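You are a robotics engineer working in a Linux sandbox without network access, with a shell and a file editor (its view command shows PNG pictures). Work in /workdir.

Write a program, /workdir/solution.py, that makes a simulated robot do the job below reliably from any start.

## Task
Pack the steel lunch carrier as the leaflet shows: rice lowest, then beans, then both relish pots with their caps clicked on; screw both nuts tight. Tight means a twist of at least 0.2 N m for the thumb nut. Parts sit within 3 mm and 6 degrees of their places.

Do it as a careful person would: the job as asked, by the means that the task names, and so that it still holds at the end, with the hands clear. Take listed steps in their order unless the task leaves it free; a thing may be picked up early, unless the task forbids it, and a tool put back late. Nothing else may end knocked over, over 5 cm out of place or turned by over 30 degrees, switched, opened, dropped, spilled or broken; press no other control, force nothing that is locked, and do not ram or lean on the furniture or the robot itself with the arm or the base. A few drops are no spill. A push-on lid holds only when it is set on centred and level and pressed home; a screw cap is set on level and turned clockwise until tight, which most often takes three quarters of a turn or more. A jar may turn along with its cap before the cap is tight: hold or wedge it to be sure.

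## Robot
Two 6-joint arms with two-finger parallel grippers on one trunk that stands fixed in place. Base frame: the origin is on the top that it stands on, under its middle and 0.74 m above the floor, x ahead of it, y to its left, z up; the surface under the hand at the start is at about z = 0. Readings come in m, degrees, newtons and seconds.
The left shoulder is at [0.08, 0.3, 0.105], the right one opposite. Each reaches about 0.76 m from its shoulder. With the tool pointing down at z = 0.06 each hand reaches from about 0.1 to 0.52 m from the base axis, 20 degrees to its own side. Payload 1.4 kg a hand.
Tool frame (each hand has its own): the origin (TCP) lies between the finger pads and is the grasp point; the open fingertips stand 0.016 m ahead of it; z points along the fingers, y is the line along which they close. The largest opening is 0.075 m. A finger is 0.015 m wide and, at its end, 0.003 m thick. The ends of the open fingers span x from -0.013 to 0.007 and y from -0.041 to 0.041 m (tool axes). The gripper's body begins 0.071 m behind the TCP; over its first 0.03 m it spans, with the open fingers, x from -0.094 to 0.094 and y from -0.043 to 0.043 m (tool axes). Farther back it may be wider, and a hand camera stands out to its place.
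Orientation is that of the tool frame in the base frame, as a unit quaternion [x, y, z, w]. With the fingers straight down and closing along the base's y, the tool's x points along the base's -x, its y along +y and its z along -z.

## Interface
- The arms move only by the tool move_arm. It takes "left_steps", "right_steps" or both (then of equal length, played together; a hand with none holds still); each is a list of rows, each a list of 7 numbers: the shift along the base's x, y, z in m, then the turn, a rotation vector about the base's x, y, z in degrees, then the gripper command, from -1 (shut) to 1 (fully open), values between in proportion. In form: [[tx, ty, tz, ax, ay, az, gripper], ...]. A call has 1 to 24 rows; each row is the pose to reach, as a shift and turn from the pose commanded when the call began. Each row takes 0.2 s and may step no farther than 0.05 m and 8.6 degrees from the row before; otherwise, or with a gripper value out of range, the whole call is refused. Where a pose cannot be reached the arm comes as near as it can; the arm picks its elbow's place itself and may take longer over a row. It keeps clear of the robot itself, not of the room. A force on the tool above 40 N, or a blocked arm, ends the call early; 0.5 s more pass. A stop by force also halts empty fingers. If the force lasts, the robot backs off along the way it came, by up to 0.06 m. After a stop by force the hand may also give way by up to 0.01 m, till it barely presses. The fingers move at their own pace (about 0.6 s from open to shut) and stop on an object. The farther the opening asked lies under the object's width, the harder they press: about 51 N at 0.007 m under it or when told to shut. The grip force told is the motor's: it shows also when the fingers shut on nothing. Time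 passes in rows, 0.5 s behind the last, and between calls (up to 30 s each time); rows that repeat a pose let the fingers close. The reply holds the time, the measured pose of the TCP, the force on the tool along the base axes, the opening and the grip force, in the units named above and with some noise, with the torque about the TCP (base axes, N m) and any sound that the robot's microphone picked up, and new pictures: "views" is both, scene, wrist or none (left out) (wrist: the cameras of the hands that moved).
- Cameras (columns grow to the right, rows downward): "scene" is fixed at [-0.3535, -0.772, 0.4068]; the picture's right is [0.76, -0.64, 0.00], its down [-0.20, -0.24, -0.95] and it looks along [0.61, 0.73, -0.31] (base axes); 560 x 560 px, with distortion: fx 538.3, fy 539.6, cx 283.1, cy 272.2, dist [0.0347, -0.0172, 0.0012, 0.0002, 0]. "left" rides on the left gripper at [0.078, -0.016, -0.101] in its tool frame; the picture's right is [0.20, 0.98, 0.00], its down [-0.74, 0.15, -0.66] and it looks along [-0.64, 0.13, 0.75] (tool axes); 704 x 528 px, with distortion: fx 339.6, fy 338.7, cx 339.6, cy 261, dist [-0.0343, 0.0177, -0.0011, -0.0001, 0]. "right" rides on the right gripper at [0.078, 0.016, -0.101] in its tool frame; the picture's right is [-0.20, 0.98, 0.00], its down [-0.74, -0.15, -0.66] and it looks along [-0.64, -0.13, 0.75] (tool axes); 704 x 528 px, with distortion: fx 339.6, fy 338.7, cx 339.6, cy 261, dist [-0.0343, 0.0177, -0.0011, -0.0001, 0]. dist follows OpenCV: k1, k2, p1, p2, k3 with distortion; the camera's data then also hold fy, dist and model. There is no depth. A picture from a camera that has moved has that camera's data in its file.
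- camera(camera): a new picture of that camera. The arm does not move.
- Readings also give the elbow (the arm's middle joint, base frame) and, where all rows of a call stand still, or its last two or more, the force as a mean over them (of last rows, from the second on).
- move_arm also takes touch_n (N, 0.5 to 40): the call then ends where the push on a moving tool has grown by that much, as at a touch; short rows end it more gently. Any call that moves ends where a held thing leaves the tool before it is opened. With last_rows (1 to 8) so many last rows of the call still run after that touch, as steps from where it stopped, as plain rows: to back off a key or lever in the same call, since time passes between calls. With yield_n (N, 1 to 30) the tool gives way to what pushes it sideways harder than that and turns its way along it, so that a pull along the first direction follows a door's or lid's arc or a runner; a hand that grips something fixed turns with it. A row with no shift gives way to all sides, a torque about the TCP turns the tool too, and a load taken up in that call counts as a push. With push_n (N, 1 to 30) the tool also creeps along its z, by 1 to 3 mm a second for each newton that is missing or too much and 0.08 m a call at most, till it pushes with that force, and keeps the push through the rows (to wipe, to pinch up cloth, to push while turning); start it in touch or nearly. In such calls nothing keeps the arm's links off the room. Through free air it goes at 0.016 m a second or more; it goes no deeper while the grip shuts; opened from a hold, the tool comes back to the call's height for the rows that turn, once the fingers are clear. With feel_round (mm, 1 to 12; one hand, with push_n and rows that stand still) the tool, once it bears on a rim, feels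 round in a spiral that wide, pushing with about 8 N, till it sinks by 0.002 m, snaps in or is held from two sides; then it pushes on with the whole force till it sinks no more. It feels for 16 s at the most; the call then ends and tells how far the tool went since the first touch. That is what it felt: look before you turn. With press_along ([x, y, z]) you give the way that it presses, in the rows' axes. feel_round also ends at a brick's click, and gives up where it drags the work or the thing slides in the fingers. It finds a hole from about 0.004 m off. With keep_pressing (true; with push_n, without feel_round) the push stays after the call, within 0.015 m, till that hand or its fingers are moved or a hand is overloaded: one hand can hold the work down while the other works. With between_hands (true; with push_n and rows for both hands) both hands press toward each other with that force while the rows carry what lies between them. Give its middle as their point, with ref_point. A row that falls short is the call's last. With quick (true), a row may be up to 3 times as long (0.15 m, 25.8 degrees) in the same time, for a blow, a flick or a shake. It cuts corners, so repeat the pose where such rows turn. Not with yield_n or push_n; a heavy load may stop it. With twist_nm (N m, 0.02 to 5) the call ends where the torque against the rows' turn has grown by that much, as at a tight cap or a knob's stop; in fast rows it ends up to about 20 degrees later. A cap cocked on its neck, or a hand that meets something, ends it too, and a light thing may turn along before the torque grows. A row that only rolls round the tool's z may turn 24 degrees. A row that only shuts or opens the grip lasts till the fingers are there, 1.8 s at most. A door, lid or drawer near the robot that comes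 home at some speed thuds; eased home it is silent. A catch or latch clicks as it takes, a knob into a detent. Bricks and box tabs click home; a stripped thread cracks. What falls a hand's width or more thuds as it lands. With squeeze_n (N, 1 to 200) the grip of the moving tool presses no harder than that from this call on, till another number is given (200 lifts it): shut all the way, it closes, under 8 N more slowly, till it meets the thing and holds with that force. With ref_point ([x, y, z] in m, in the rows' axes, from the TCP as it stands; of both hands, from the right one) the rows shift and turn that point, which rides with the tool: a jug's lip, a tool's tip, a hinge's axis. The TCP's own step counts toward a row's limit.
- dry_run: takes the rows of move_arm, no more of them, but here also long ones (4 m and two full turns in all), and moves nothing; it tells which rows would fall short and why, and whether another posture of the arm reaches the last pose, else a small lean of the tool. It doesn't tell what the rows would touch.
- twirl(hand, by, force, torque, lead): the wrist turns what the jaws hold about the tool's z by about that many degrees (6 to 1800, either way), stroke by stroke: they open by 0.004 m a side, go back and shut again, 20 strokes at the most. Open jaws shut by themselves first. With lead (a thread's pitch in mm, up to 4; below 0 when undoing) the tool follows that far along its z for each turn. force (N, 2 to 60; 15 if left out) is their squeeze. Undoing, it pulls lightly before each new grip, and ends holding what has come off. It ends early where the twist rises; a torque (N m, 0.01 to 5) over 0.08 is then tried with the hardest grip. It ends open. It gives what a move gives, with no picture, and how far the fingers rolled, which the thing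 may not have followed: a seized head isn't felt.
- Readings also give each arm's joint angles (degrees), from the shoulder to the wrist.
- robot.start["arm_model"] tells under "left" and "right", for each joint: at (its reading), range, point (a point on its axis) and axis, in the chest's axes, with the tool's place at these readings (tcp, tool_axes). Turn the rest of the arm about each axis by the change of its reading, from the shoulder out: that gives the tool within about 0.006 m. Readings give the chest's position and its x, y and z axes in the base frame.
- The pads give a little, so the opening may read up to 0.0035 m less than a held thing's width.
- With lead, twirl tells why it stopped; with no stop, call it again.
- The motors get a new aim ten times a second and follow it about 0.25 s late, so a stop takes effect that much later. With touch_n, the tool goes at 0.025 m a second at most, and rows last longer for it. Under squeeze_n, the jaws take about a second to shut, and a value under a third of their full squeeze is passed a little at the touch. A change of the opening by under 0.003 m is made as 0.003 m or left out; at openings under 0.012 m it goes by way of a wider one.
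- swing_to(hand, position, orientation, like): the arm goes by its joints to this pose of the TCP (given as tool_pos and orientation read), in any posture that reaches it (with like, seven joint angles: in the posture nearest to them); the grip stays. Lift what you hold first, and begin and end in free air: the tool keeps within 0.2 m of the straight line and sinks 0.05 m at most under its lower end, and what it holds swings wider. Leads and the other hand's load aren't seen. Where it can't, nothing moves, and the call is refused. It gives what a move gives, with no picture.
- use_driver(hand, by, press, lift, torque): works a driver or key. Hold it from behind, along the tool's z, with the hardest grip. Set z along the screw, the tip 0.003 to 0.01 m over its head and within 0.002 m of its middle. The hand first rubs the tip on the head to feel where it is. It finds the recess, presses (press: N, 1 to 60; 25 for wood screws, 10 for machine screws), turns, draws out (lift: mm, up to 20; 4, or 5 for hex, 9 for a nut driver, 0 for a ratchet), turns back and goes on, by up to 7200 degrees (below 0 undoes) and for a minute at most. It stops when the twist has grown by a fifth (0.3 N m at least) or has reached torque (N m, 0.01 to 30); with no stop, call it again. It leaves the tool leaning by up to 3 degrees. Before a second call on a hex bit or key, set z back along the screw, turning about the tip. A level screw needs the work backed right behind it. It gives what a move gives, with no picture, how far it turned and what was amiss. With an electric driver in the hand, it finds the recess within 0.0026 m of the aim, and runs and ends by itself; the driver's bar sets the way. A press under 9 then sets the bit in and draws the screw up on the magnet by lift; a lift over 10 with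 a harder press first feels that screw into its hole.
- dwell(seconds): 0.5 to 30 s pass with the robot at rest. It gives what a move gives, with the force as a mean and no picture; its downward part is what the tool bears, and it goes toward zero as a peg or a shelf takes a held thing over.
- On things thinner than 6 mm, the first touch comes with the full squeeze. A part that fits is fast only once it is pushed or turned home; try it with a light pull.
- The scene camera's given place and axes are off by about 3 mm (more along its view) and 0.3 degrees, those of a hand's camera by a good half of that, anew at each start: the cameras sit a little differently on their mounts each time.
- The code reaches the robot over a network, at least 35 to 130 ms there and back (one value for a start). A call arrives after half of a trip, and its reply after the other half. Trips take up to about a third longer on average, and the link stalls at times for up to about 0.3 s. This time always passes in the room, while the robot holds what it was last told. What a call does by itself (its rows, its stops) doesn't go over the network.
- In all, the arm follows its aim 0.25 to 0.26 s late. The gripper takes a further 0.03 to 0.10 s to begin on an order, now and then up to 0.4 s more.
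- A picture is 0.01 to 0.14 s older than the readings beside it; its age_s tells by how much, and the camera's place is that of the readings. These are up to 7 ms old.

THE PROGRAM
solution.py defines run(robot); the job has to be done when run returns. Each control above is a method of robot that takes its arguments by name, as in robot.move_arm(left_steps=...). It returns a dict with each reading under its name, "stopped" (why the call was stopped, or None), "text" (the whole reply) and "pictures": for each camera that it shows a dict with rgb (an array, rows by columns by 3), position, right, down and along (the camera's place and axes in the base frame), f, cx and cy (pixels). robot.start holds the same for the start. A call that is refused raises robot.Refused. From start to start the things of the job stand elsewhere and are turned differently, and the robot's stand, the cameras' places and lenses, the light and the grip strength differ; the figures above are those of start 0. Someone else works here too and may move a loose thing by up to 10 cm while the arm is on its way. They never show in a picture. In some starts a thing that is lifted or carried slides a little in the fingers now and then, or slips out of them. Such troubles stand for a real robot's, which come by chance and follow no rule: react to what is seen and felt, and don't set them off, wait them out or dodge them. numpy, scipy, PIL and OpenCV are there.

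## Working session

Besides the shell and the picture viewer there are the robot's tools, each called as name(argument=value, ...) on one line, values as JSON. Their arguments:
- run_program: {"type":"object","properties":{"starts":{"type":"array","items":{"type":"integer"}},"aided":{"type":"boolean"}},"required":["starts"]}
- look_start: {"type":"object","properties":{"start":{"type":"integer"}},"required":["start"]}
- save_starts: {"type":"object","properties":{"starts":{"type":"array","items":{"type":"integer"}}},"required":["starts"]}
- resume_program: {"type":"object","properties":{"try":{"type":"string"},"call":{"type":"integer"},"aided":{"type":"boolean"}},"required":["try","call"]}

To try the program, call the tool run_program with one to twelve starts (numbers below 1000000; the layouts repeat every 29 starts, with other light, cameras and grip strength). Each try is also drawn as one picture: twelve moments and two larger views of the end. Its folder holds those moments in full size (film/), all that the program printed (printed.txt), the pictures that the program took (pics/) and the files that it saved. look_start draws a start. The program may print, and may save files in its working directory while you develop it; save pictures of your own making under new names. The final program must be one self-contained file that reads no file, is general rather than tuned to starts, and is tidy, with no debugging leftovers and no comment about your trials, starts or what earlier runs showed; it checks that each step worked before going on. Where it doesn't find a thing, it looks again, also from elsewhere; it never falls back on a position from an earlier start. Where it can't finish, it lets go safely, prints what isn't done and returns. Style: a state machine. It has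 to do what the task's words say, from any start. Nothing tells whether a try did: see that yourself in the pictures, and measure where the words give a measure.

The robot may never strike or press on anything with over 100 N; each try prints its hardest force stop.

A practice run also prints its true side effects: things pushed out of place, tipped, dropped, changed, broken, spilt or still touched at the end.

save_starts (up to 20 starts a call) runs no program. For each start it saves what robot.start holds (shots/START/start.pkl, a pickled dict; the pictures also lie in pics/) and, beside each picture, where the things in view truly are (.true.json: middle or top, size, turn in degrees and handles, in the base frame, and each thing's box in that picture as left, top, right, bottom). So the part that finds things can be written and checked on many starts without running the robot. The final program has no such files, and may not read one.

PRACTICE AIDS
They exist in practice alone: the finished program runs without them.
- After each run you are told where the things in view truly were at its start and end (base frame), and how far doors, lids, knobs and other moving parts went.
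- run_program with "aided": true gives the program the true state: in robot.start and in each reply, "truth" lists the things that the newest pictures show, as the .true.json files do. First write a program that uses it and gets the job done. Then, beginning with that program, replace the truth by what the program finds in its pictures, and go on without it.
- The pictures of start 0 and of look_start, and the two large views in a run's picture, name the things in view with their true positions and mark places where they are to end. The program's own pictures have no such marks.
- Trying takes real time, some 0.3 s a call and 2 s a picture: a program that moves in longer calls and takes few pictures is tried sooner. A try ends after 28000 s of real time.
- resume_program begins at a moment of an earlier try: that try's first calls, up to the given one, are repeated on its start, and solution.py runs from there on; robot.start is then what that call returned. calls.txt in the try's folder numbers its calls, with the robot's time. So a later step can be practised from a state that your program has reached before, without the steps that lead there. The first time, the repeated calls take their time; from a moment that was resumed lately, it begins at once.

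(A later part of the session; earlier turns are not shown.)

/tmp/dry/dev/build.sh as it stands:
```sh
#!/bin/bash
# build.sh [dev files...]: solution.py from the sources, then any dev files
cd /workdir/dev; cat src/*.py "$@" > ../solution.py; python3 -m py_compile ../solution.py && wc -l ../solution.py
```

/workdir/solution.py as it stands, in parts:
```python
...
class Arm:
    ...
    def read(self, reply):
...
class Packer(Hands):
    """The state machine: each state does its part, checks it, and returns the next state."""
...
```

```bash
cd /workdir/dev; cat src/g_grips.py src/h_hands.py
```

```text
# ---------------------------------------------------------------- choosing a grip

def pinch(point, yaw, pitch, floor):
    """The hand that pinches a part at point, with its fingertips at the height floor."""
    return hand_pose(point, yaw, pitch) @ pose((0, 0, (point[2] - floor - 16.5) / np.cos(pitch * DEG)))


@dataclass
class Grip:
    """Where and how a part is held: the opening before, the widths while held, and its weight."""

    spots: list
    floor: float
    pitches: tuple
    opening: float
    widths: tuple
    weight: float
    squeeze: float = 200.0
    lift: float = 30.0

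    def hands(self, pitches=()):
        return [pinch(point, yaw, pitch, self.floor) for pitch in pitches or self.pitches for point, yaw in self.spots]


def wall_spots(turns_, sides):
    """Places on a tin's rim, to the right (1) or left (-1) of its ears' line, turned this far round it."""
    return [(place(upright((0, 0, 41), side * turn), -side * Y * RIM_RADIUS), side * turn) for turn in turns_ for side in sides]


def wall_grip(weight):
    """Held by its right wall, a tin leaves the frame in the camera's sight."""
    return Grip(wall_spots((12, -12, 24), (1,)), 36, (28, 34, 37), 18, (0.6, 6), weight)


GRIPS = {RICE: wall_grip(2.5), BEANS: wall_grip(2.5), RELISH: wall_grip(1.2),
         LID: Grip([(Z * 6.5, 0)], 2.2, (12, 20, 28, 35), 30, (13, 20), 0.5),
         POT: Grip([(Z * 12, 0)], 8, (0, 5, 35, 30, 40), 45, (33, 40), 0.3, squeeze=25),
         CAP: Grip([(Z * 5.5, 0)], 2, (8, 3, 32, 26), 45, (33, 40), 0.05, squeeze=20),
         BAR: Grip([((-7, 0, 39.4), 0)], 27, (28, 20, 35), 28, (9, 16), 0.9),
         NUT: Grip([(Z * 11, 0)], 4, (20, 16, 24, 12), 33, (21, 28), 0.1, squeeze=30),
         SPOON: Grip([(Z * 120, 0)], 110, (15, 8, 22), 18, (0.3, 12), 0.2, lift=45),
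         FORK: Grip([(Z * 120, 0)], 110, (15, 22, 30, 8), 18, (0.3, 12), 0.2, lift=45)}


def spare_hands(part):
    """Hand poses that serve only to move a part that stands close to the arm's foot."""
    grip = replace(GRIPS[part], spots=wall_spots((12, -12, 45, -45), SIDES)) if part in TINS else GRIPS[part]
    hands = grip.hands((0, -12, -17, -22, -27))
    return hands + [shifted(hand, 4 * X) for hand in hands if part in (POT, CAP, NUT)]


def ease(arm, grip, T, obstacles, heights):
    """How far a hand pose, raised to these heights, keeps from the joints' limits, the robot's body and the obstacles."""
    least = 9.0
    for height in heights:
        q = arm.solve(raised(T, height))
        least = min(least, arm.chain.margin(q))
        if least < -6:
            return -np.inf
        gaps = [arm.clearance(raised(T, height), opening, obstacles) for opening in (grip.opening, np.mean(grip.widths))]
        least = min(least, 0.6 * arm.room(q), 1.5 * min(gaps))
    return least - abs(q[5]) / 4


def turns(arm, part, T, hand, obstacles, heights=(0, 30)):
    """The turns that leave a part at pose T the same, each with its ease for this hand pose, the easiest first."""
    poses = [T @ upright((0, 0, 0), turn) for turn in np.arange(0, 360, part.period or 8)]
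    rated = [(ease(arm, GRIPS[part], turned @ hand, obstacles, heights), turned) for turned in poses]
    return sorted(rated, key=lambda option: -option[0])


def drawn_up(arm, part, T, hand, height):
    """The hand that holds a part this high above pose T; cutlery is turned in its hole as far as the joints need."""
    if part not in CUTLERY:
        return arm.eased(raised(T @ hand, height))
    poses = [raised(T @ upright((0, 0, 0), angle) @ hand, height) for angle in (0, 15, -15, 30, -30, 45, -45, 60, -60)]
    return next((above for above in poses if arm.margin(above) > 4), poses[0])


def suited_hands(arm, part, T, obstacles, heights):
    """The hand poses that suit a part's goal nearly as well as any does, the best first."""
    rated = [(min(turns(arm, part, T, hand, obstacles, heights)[0][0], 5.5), hand) for hand in GRIPS[part].hands()]
    rated.sort(key=lambda option: -option[0])
    say('  suited', [(round(e, 1), round(180 - tilt_of(h))) for e, h in rated[:5]])  #D
    return [hand for rating, hand in rated if rating > max(rated[0][0] - 1.5, -2)]


def first_grasp(arm, things, hands, obstacles, failed, least):
    """A thing, turned as it is to be taken, and the first of these hand poses with which the arm gets at it."""
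    def fresh(T):
        return all(norm(between(T, old) * vec(1, 1, 1, 60, 60, 60)) > 6 for old in failed)

    options = []
    for hand, thing in itertools.product(hands, things):
        rated = turns(arm, thing.part, thing.pose, hand, obstacles(thing), (0, 10 if thing.part in (POT, *CUTLERY) else 30))
        options += [(rating, thing, T, hand) for rating, T in rated if fresh(T @ hand)][:3]
        if any(option[0] > 5.5 for option in options):
            break
    options = sorted(options, key=lambda option: -option[0])[:8]
    for spare, (rating, thing, T, hand) in itertools.product((6, 2), options):
        if rating > least and arm.margin(T @ hand) > 0.7 and arm.allows(T @ hand, spare):
            say('  grasp', thing.part.name, rating, T[:3, 3], 'pitch', 180 - tilt_of(hand), 'yaw', wrap(heading((T @ hand)[:3, 1]) - 90))  #D
            thing.pose = T
            return thing, hand
    return None


def widest_arc(arm, nut, hand, obstacles):
    """The first and last yaw of the longest clockwise stroke with this hand pose, for a nut that ends at this point."""
    def free(yaw):
        return ease(arm, GRIPS[NUT], upright(nut, yaw) @ hand, obstacles, (-1, 14)) > 2.5

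    run = max([list(run) for usable, run in itertools.groupby(range(220, -140, -5), free) if usable], key=len, default=[])
    if len(run) < 8:
        raise Trouble("the hand has no room to turn the nut")
    spare = max(len(run) - 25, 0) // 2
    return run[spare], run[-1 - spare]


# ---------------------------------------------------------------- handling things by sight

class Hands(World):
    """Takes, carries and sets things, each time after a close look that trims the arm."""

    CLOSE = leeway(1.5, 1.5, 0.5, 0.3)
    NEARING = (12, 9, 6, 4, 3, 2, 2)

    def close_look(self, arm):
        view = self.look(arm)
        view.spread = self.CLOSE
        if arm.load:
            self.see_load(arm, view)
        return view

    @staticmethod
    def trim(arm, view):
        arm.trim = view.tool @ inverse(arm.chain.tool_pose(view.q))
        if arm.load:
            arm.load.pose = view.tool @ arm.hold

    def see_load(self, arm, view):
        """Fit how the load sits in the fingers; that it has slid is believed only where it fits clearly better so."""
        load, held, fits = arm.load, view.tool @ arm.hold, []
        load.outline = join(load.part.outline, *load.part.foot)
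        pinched = place(inverse(arm.hold), (0, 0, 5))
        firm, slid = (leeway(0.5, 0.7, 0.5, 0.3), leeway(1, 5, 6, 0.3)) if load.part in CUTLERY else (leeway(0.7, 0.7, 0.7, 1.5), leeway(4, 4, 6, 4))
        for spread, bonus, along in ((firm, 0.06, 0), (slid, 0, 0), (slid, 0, -4), (slid, 0, 4))[:4 if load.part is BAR else 2]:
            load.expect(held @ pose(X * along), spread, pinched)
            fits.append((fit_alone(view, load, self.NEARING) + bonus, load.pose))
        if max(quality for quality, _ in fits) < load.part.least:
            for drop, tip in itertools.product((0, 5, 10), (-8, 0, 8)):
                load.expect(turned_about(view.tool[:3, 3], view.tool[:3, 1] * tip * DEG) @ raised(held, -drop), slid, pinched)
                fits.append((fit_alone(view, load, self.NEARING[1:]) - 0.05, load.pose))
        _, load.pose = max(fits[:1] + [option for option in fits if option[0] > load.part.least], key=lambda option: option[0])
        arm.hold = inverse(view.tool) @ load.pose
        say('   load', [round(float(q), 2) for q, _ in fits[:2]], len(fits), between(held, load.pose) * D6, arm.width)  #D

    def see_loose(self, arm, thing):
        """Look at a standing thing from close by."""
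        view = self.close_look(arm)
        thing.outline = thing.part.outline
        thing.expect(thing.pose, leeway(3, 0.1, 0.05, 8 if thing.part in CUTLERY else 2) if tilt_of(thing.pose) < 0.5 else leeway(3, 2, 2, 2))
        quality = fit([view], thing, self.NEARING)
        say('   loose', quality, between(thing.expected, thing.pose) * D6, view.slack * D6); drawn(view, [thing], f'p{arm.robot.n}')  #D
        if quality < 0.85 * thing.part.least or norm(view.slack[:3]) > 6:
            thing.pose = thing.expected
            raise Lost(f"the {thing.part.name} is not where it was")
        if thing.part in TINS:
            thing.pose = by_its_ears(view, thing.pose)
        self.trim(arm, view)
        for other in self.things:
            if other not in (thing, *self.packed, *self.strays) and other.part not in CUTLERY and norm(other.at - thing.at) < 170:
                probe = Thing(other.part, other.pose, leeway(3, 0.1, 0.05, 3))
                say('    nb', other.part.name, tally([view], probe)[1] / len(probe.outline), fit_alone(view, Thing(other.part, other.pose, probe.spread), self.NEARING[1:])) if tally([view], probe)[1] > 0.2 * len(probe.outline) else 0  #D
                if tally([view], probe)[1] > 0.3 * len(probe.outline) and fit_alone(view, probe, self.NEARING[1:]) < 0.3:
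                    self.strays.append(other)
                    raise Strayed(f"a {other.part.name} nearby is not where it was")

    def carrier(self, spread):
        """The frame with all that is packed in it, as one thing."""
        top = max(thing.at[2] for thing in self.packed if thing.part in (FRAME, *TINS))
        shown = [thing for thing in self.packed if thing.part is not LID or thing.at[2] > top]
        outline = join(*[moved(thing.outline, inverse(self.frame.pose) @ thing.pose) for thing in shown])
        return Thing(Part("carrier", outline), self.frame.pose, spread)

    def move_carrier(self, T):
        shift = T @ inverse(self.frame.pose)
        for thing in self.packed:
            thing.pose = tidy_pose(place(shift, thing.at), (shift @ thing.pose)[:3, :3])

    def see_carrier(self, arm, base):
        """Look at the carrier, then at the one thing in it that is to bear the load."""
        first, fits = self.close_look(arm), []
        for spread, needed in ((leeway(0.7, 0.05, 0.03, 0.2), 0), (leeway(4, 0.05, 0.03, 4), 0.12)):
            view, carrier = copy.copy(first), self.carrier(spread)
            adjust([(view, carrier)], self.NEARING)
            hits, count = tally([view], carrier)
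            fits.append(((hits + 5) / (count + 20) - needed, view, carrier))
            say('   carrier', fits[-1][0], count, between(self.frame.pose, carrier.pose)[[0, 1, 5]] * D6[[0, 1, 5]], view.slack * D6, chance(view, carrier))  #D
        quality, view, carrier = max(fits, key=lambda option: option[0])
        drawn(view, [carrier] + [arm.load] * bool(arm.load), f'p{arm.robot.n}')  #D
        if quality < 0.25 or norm(view.slack[:3]) > 7:
            raise CarrierLost("the carrier is not where it was")
        self.move_carrier(carrier.pose)
        base.expect(base.pose, leeway(0.5, 0.1, 0.03, 0.3))
        fit_alone(view, base, (4, 3, 2, 2))
        say('   base', between(base.expected, base.pose) * D6)  #D
        self.trim(arm, view)
        return view

    def find_carrier(self, arm):
        """Look for the carrier from the arm's own side, keeping a load upright."""
        pitch = 180 - tilt_of(arm.hold) if arm.load else 25
        side = np.sign(arm.chain.foot[1])
        for x, y in ((240, 190), (300, 160), (200, 230)):
            spot = vec(self.frame.at[0] * 0.3 + x * 0.7, self.frame.at[1] + side * y, 170)
            try:
                view = self.look_from(arm, (spot, heading(self.frame.at - spot), pitch))
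            except Lost:
                raise
            except Trouble:
                continue
            carrier = self.carrier(STANDING)
            shown = carrier.outline[view.unblocked(view.trace(carrier.outline, carrier.pose)[0])]
            view.blockers = [arm.load] if arm.load else []
            found = [Thing(Part("carrier", shown), T) for T, _ in
                     search([view], thinned(shown, 120), carrier.pose, 111, 3, np.arange(-20, 21, 4), most=3)]
            quality, carrier = max([(fit_alone(view, seen, self.NEARING), seen) for seen in found], key=lambda option: option[0], default=(0, None))
            say('  find carrier', quality, carrier and between(self.frame.pose, carrier.pose) * D6); drawn(view, [carrier] * bool(carrier), f'p{arm.robot.n}')  #D
            if quality > 0.4 and tally([view], carrier)[0] > 60:
                return self.move_carrier(carrier.pose)
        raise CarrierLost("the carrier was not found")

    def take(self, arm, thing, hand):
        """Look at a thing from just above, and shut the fingers on it."""
        grip = GRIPS[thing.part]
        goal = thing.pose @ hand
        arm.move(raised(goal, 12), goal, step=12)
        arm.settle(goal, 0.9)
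        if norm(arm.miss(goal)) > 3:
            raise Trouble(f"the fingers do not get round the {thing.part.name}")
        arm.load, arm.widths, arm.hold = thing, grip.widths, inverse(hand)
        arm.grip(0, squeeze_n=grip.squeeze)
        say('  shut', arm.width, arm.reply[arm.side + '_finger_force'], between(goal, arm.pose) * D6)  #D
        arm.hold = pose(place(inverse(arm.pose), goal[:3, 3]) * vec(1, 0, 1)) @ inverse(hand)

    def lift(self, arm, goal):
        arm.force, arm.force_point = Z * GRIPS[arm.load.part].weight, place(arm.hold, Z * 15)
        arm.move(goal, step=10)
        self.close_look(arm)

    @staticmethod
    def let_go(arm):
        """Ease off, open, and rise clear of what was held."""
        thing = arm.load
        arm.relax()
        thing.pose, thing.outline = arm.pose @ arm.hold, thing.part.outline
        arm.grip(GRIPS[thing.part].opening)
        arm.load = None
        arm.move(arm.leaned(raised(arm.pose, 25), 1), step=10)

    def stand(self, arm, spot, hand):
        """Stand the load, taken with this hand pose, at a free spot; one that hangs lower or askew is let down less far."""
        thing = arm.load
        goal = spot @ hand
        goal = raised(goal, spot[2, 3] + thing.part.beads[:, 2].min() - place(goal @ arm.hold, thing.part.beads[:, :3])[:, 2].min())
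        self.go(arm, drawn_up(arm, thing.part, goal @ arm.hold, inverse(arm.hold), GRIPS[thing.part].lift))
        arm.move(raised(goal, 4), step=12)
        arm.move(raised(goal, -3), step=3, touching=True)
        self.let_go(arm)
        thing.pose = upright((*thing.at[:2], spot[2, 3]), yaw_of(thing.pose))

    def free_spot(self, arm, thing, hands):
        """A free spot among the surveyed things where the arm gets at a thing with all these hand poses, turned for the first."""
        area, hull, obstacles = self.AREAS[arm.side], self.floors[arm], self.obstacles(thing)
        spots = [shifted(area, (x, y, 0)) for x in range(-150, 151, 10) for y in range(-150, 151, 10)]
        spots = [T for T in spots if cv2.pointPolygonTest(hull, tuple(T[:2, 3]), False) > 0]
        planes = thing.part.planes[:-2]
        gaps = [(place(inverse(T), obstacles[:, :3]) @ planes[:, :3].T + planes[:, 3]).max(1).min() for T in spots]
        roomy = [T for T, gap in zip(spots, gaps) if gap > min(14, max(gaps) - 1) and gap > 5]
        options = []
        for T in sorted(roomy, key=lambda T: abs(norm(T[:3, 3] - arm.chain.foot) - 220))[:30]:
            rated = [turns(arm, thing.part, T, hand, obstacles)[0] for hand in hands]
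            options.append((min(rating for rating, _ in rated), rated[0][1]))
            if options[-1][0] > 7:
                break
        rating, spot = max(options, key=lambda option: option[0], default=(0, None))
        say('  spot', len(roomy), len(options), rating, spot is not None and spot[:3, 3])  #D
        if rating <= 0:
            raise Trouble(f"there is no free spot for the {thing.part.name}")
        return spot

    def find(self, arm, thing):
        """Look for a thing that was moved or dropped: from here, from above its last place, then from all round."""
        others = [other for other in self.things if other is not thing]
        above = [((*thing.at[:2] + shift, 170), heading(thing.at - arm.chain.foot), 0) for shift in (vec(20, 0), vec(0, 60), vec(0, -60))]
        for number, viewpoint in enumerate([None] + above + self.VIEWPOINTS[arm.side]):
            try:
                view = self.look_from(arm, viewpoint) if viewpoint else self.look(arm)
            except Trouble:
                continue
            view.blockers = others
            for level in (BOARD_TOP, 0)[:1 + bool(number)]:
                around = upright((*thing.at[:2], level), yaw_of(thing.pose))
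                for seen in spot([view], thing.part, around, 120 if number < 4 else 200, 4, 32 if number < 2 else 88):
                    if all(norm(seen.at - other.at) > 20 + 40 * (thing.part in TINS) for other in others):
                        say('  found', thing.part.name, number, level, seen.at, yaw_of(seen.pose), support([view], seen)); drawn(view, [seen], f'p{arm.robot.n}')  #D
                        thing.expect(upright(seen.at, yaw_of(seen.pose)), STANDING)
                        return
        raise Trouble(f"the {thing.part.name} was not found")
```

```bash
cd /workdir/dev; cat > head.txt <<'EOF'
"""Packs the steel lunch carrier as its leaflet shows.

The left arm stacks the rice, bean and relish tins with their lids. The right arm sets the relish pots in,
clicks their caps on, lays the bar on, screws both thumb nuts tight, and stands the spoon and fork in their sockets.
Things are found, and the arms calibrated, by fitting the parts' outlines to the hand cameras' pictures.
The state machine is the class Packer. Lengths are in mm, forces in N, twists in N m, and yaws and pitches in degrees.
"""

EOF
cat > tail.txt <<'EOF'


def run(robot):
    packer = Packer(robot)
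    packer.run(packer.survey_all)
EOF
cat > final.sh <<'EOF'
#!/bin/bash
cd /workdir/dev; (cat head.txt; cat src/*.py | grep -v '#D$'; cat tail.txt) > ${1:-../solution.py}; python3 -m py_compile ${1:-../solution.py} && wc -l ${1:-../solution.py}
EOF
chmod +x final.sh; ./final.sh /tmp/final.py; python3 -m pyflakes /tmp/final.py 2>&1 | head; python3 - <<'EOF'
import ast,re,collections
src=open('/tmp/final.py').read()
t=ast.parse(src)
words=collections.Counter(re.findall(r'[A-Za-z_][A-Za-z_0-9]*',src))
for n in ast.walk(t):
    if isinstance(n,(ast.FunctionDef,ast.ClassDef)) and words[n.name]<2: print('unused def',n.name)
    if isinstance(n,ast.Name) and isinstance(n.ctx,ast.Store) and words[n.id]<2: print('unused name',n.id,n.lineno)
    if isinstance(n,ast.Attribute) and isinstance(n.ctx,ast.Store) and words[n.attr]<2: print('unused attr',n.attr)
for f in ast.walk(t):
    if isinstance(f,ast.FunctionDef):
        st={x.id for x in ast.walk(f) if isinstance(x,ast.Name) and isinstance(x.ctx,ast.Store)}|{a.arg for a in f.args.args}
        ld={x.id for x in ast.walk(f) if isinstance(x,ast.Name) and isinstance(x.ctx,ast.Load)}
        if st-ld-{'_','self'}: print('unused local',f.name,st-ld-{'_','self'})
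names={x.id for x in ast.walk(t) if isinstance(x,ast.Name) and isinstance(x.ctx,ast.Load)}
import builtins
defd={x.id for x in ast.walk(t) if isinstance(x,ast.Name) and isinstance(x.ctx,ast.Store)}|{x.name for x in ast.walk(t) if isinstance(x,(ast.FunctionDef,ast.ClassDef,ast.ExceptHandler))}|{x.arg for x in ast.walk(t) if isinstance(x,ast.arg)}|{(x.asname or x.name) for x in ast.walk(t) if isinstance(x,ast.alias)}|set(dir(builtins))
print('undefined',names-defd)
print('long lines',sum(len(l)>140 for l in src.splitlines()), max(map(len,src.splitlines())))
EOF
```

```text
1905 /tmp/final.py
python3.13: No module named pyflakes
unused name RIM_TOP 320
undefined set()
long lines 7 150
```

```bash
cd /workdir/dev; ./build.sh rec.py x11.py; cat sum.sh lg.sh; df -h /workdir | tail -1; du -sh /workdir/runs
```

```text
2003 ../solution.py
#!/bin/bash
# sum.sh run-prefix : a line for each try
cd /workdir/runs
for d in $1*; do echo "$d $(grep -c TROUBLE $d/log.txt) troubles; rebase $(grep -c rebase $d/log.txt); $(grep END $d/log.txt | cut -c1-60) $(grep TROUBLE $d/log.txt | sed 's/TROUBLE //' | cut -c1-70 | head -14 | tr '\n' ';')"; done
#!/bin/bash
# lg.sh run-glob from-regex [lines] [cols]
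awk -v p="$2" '$0~p{f=1} f' /workdir/runs/$1/log.txt | grep -vE "^ *(twist|stroke) " | sed 's/  */ /g; s/\[ /[/g; s/np.float64//g; s/array//g; s/-0\. /0 /g; s/ n=[0-9]* on=.*//' | cut -c1-${4:-170} | head -${3:-60}
/dev/vda        252G  4.9G   77G   7% /
3.2G	/workdir/runs
```

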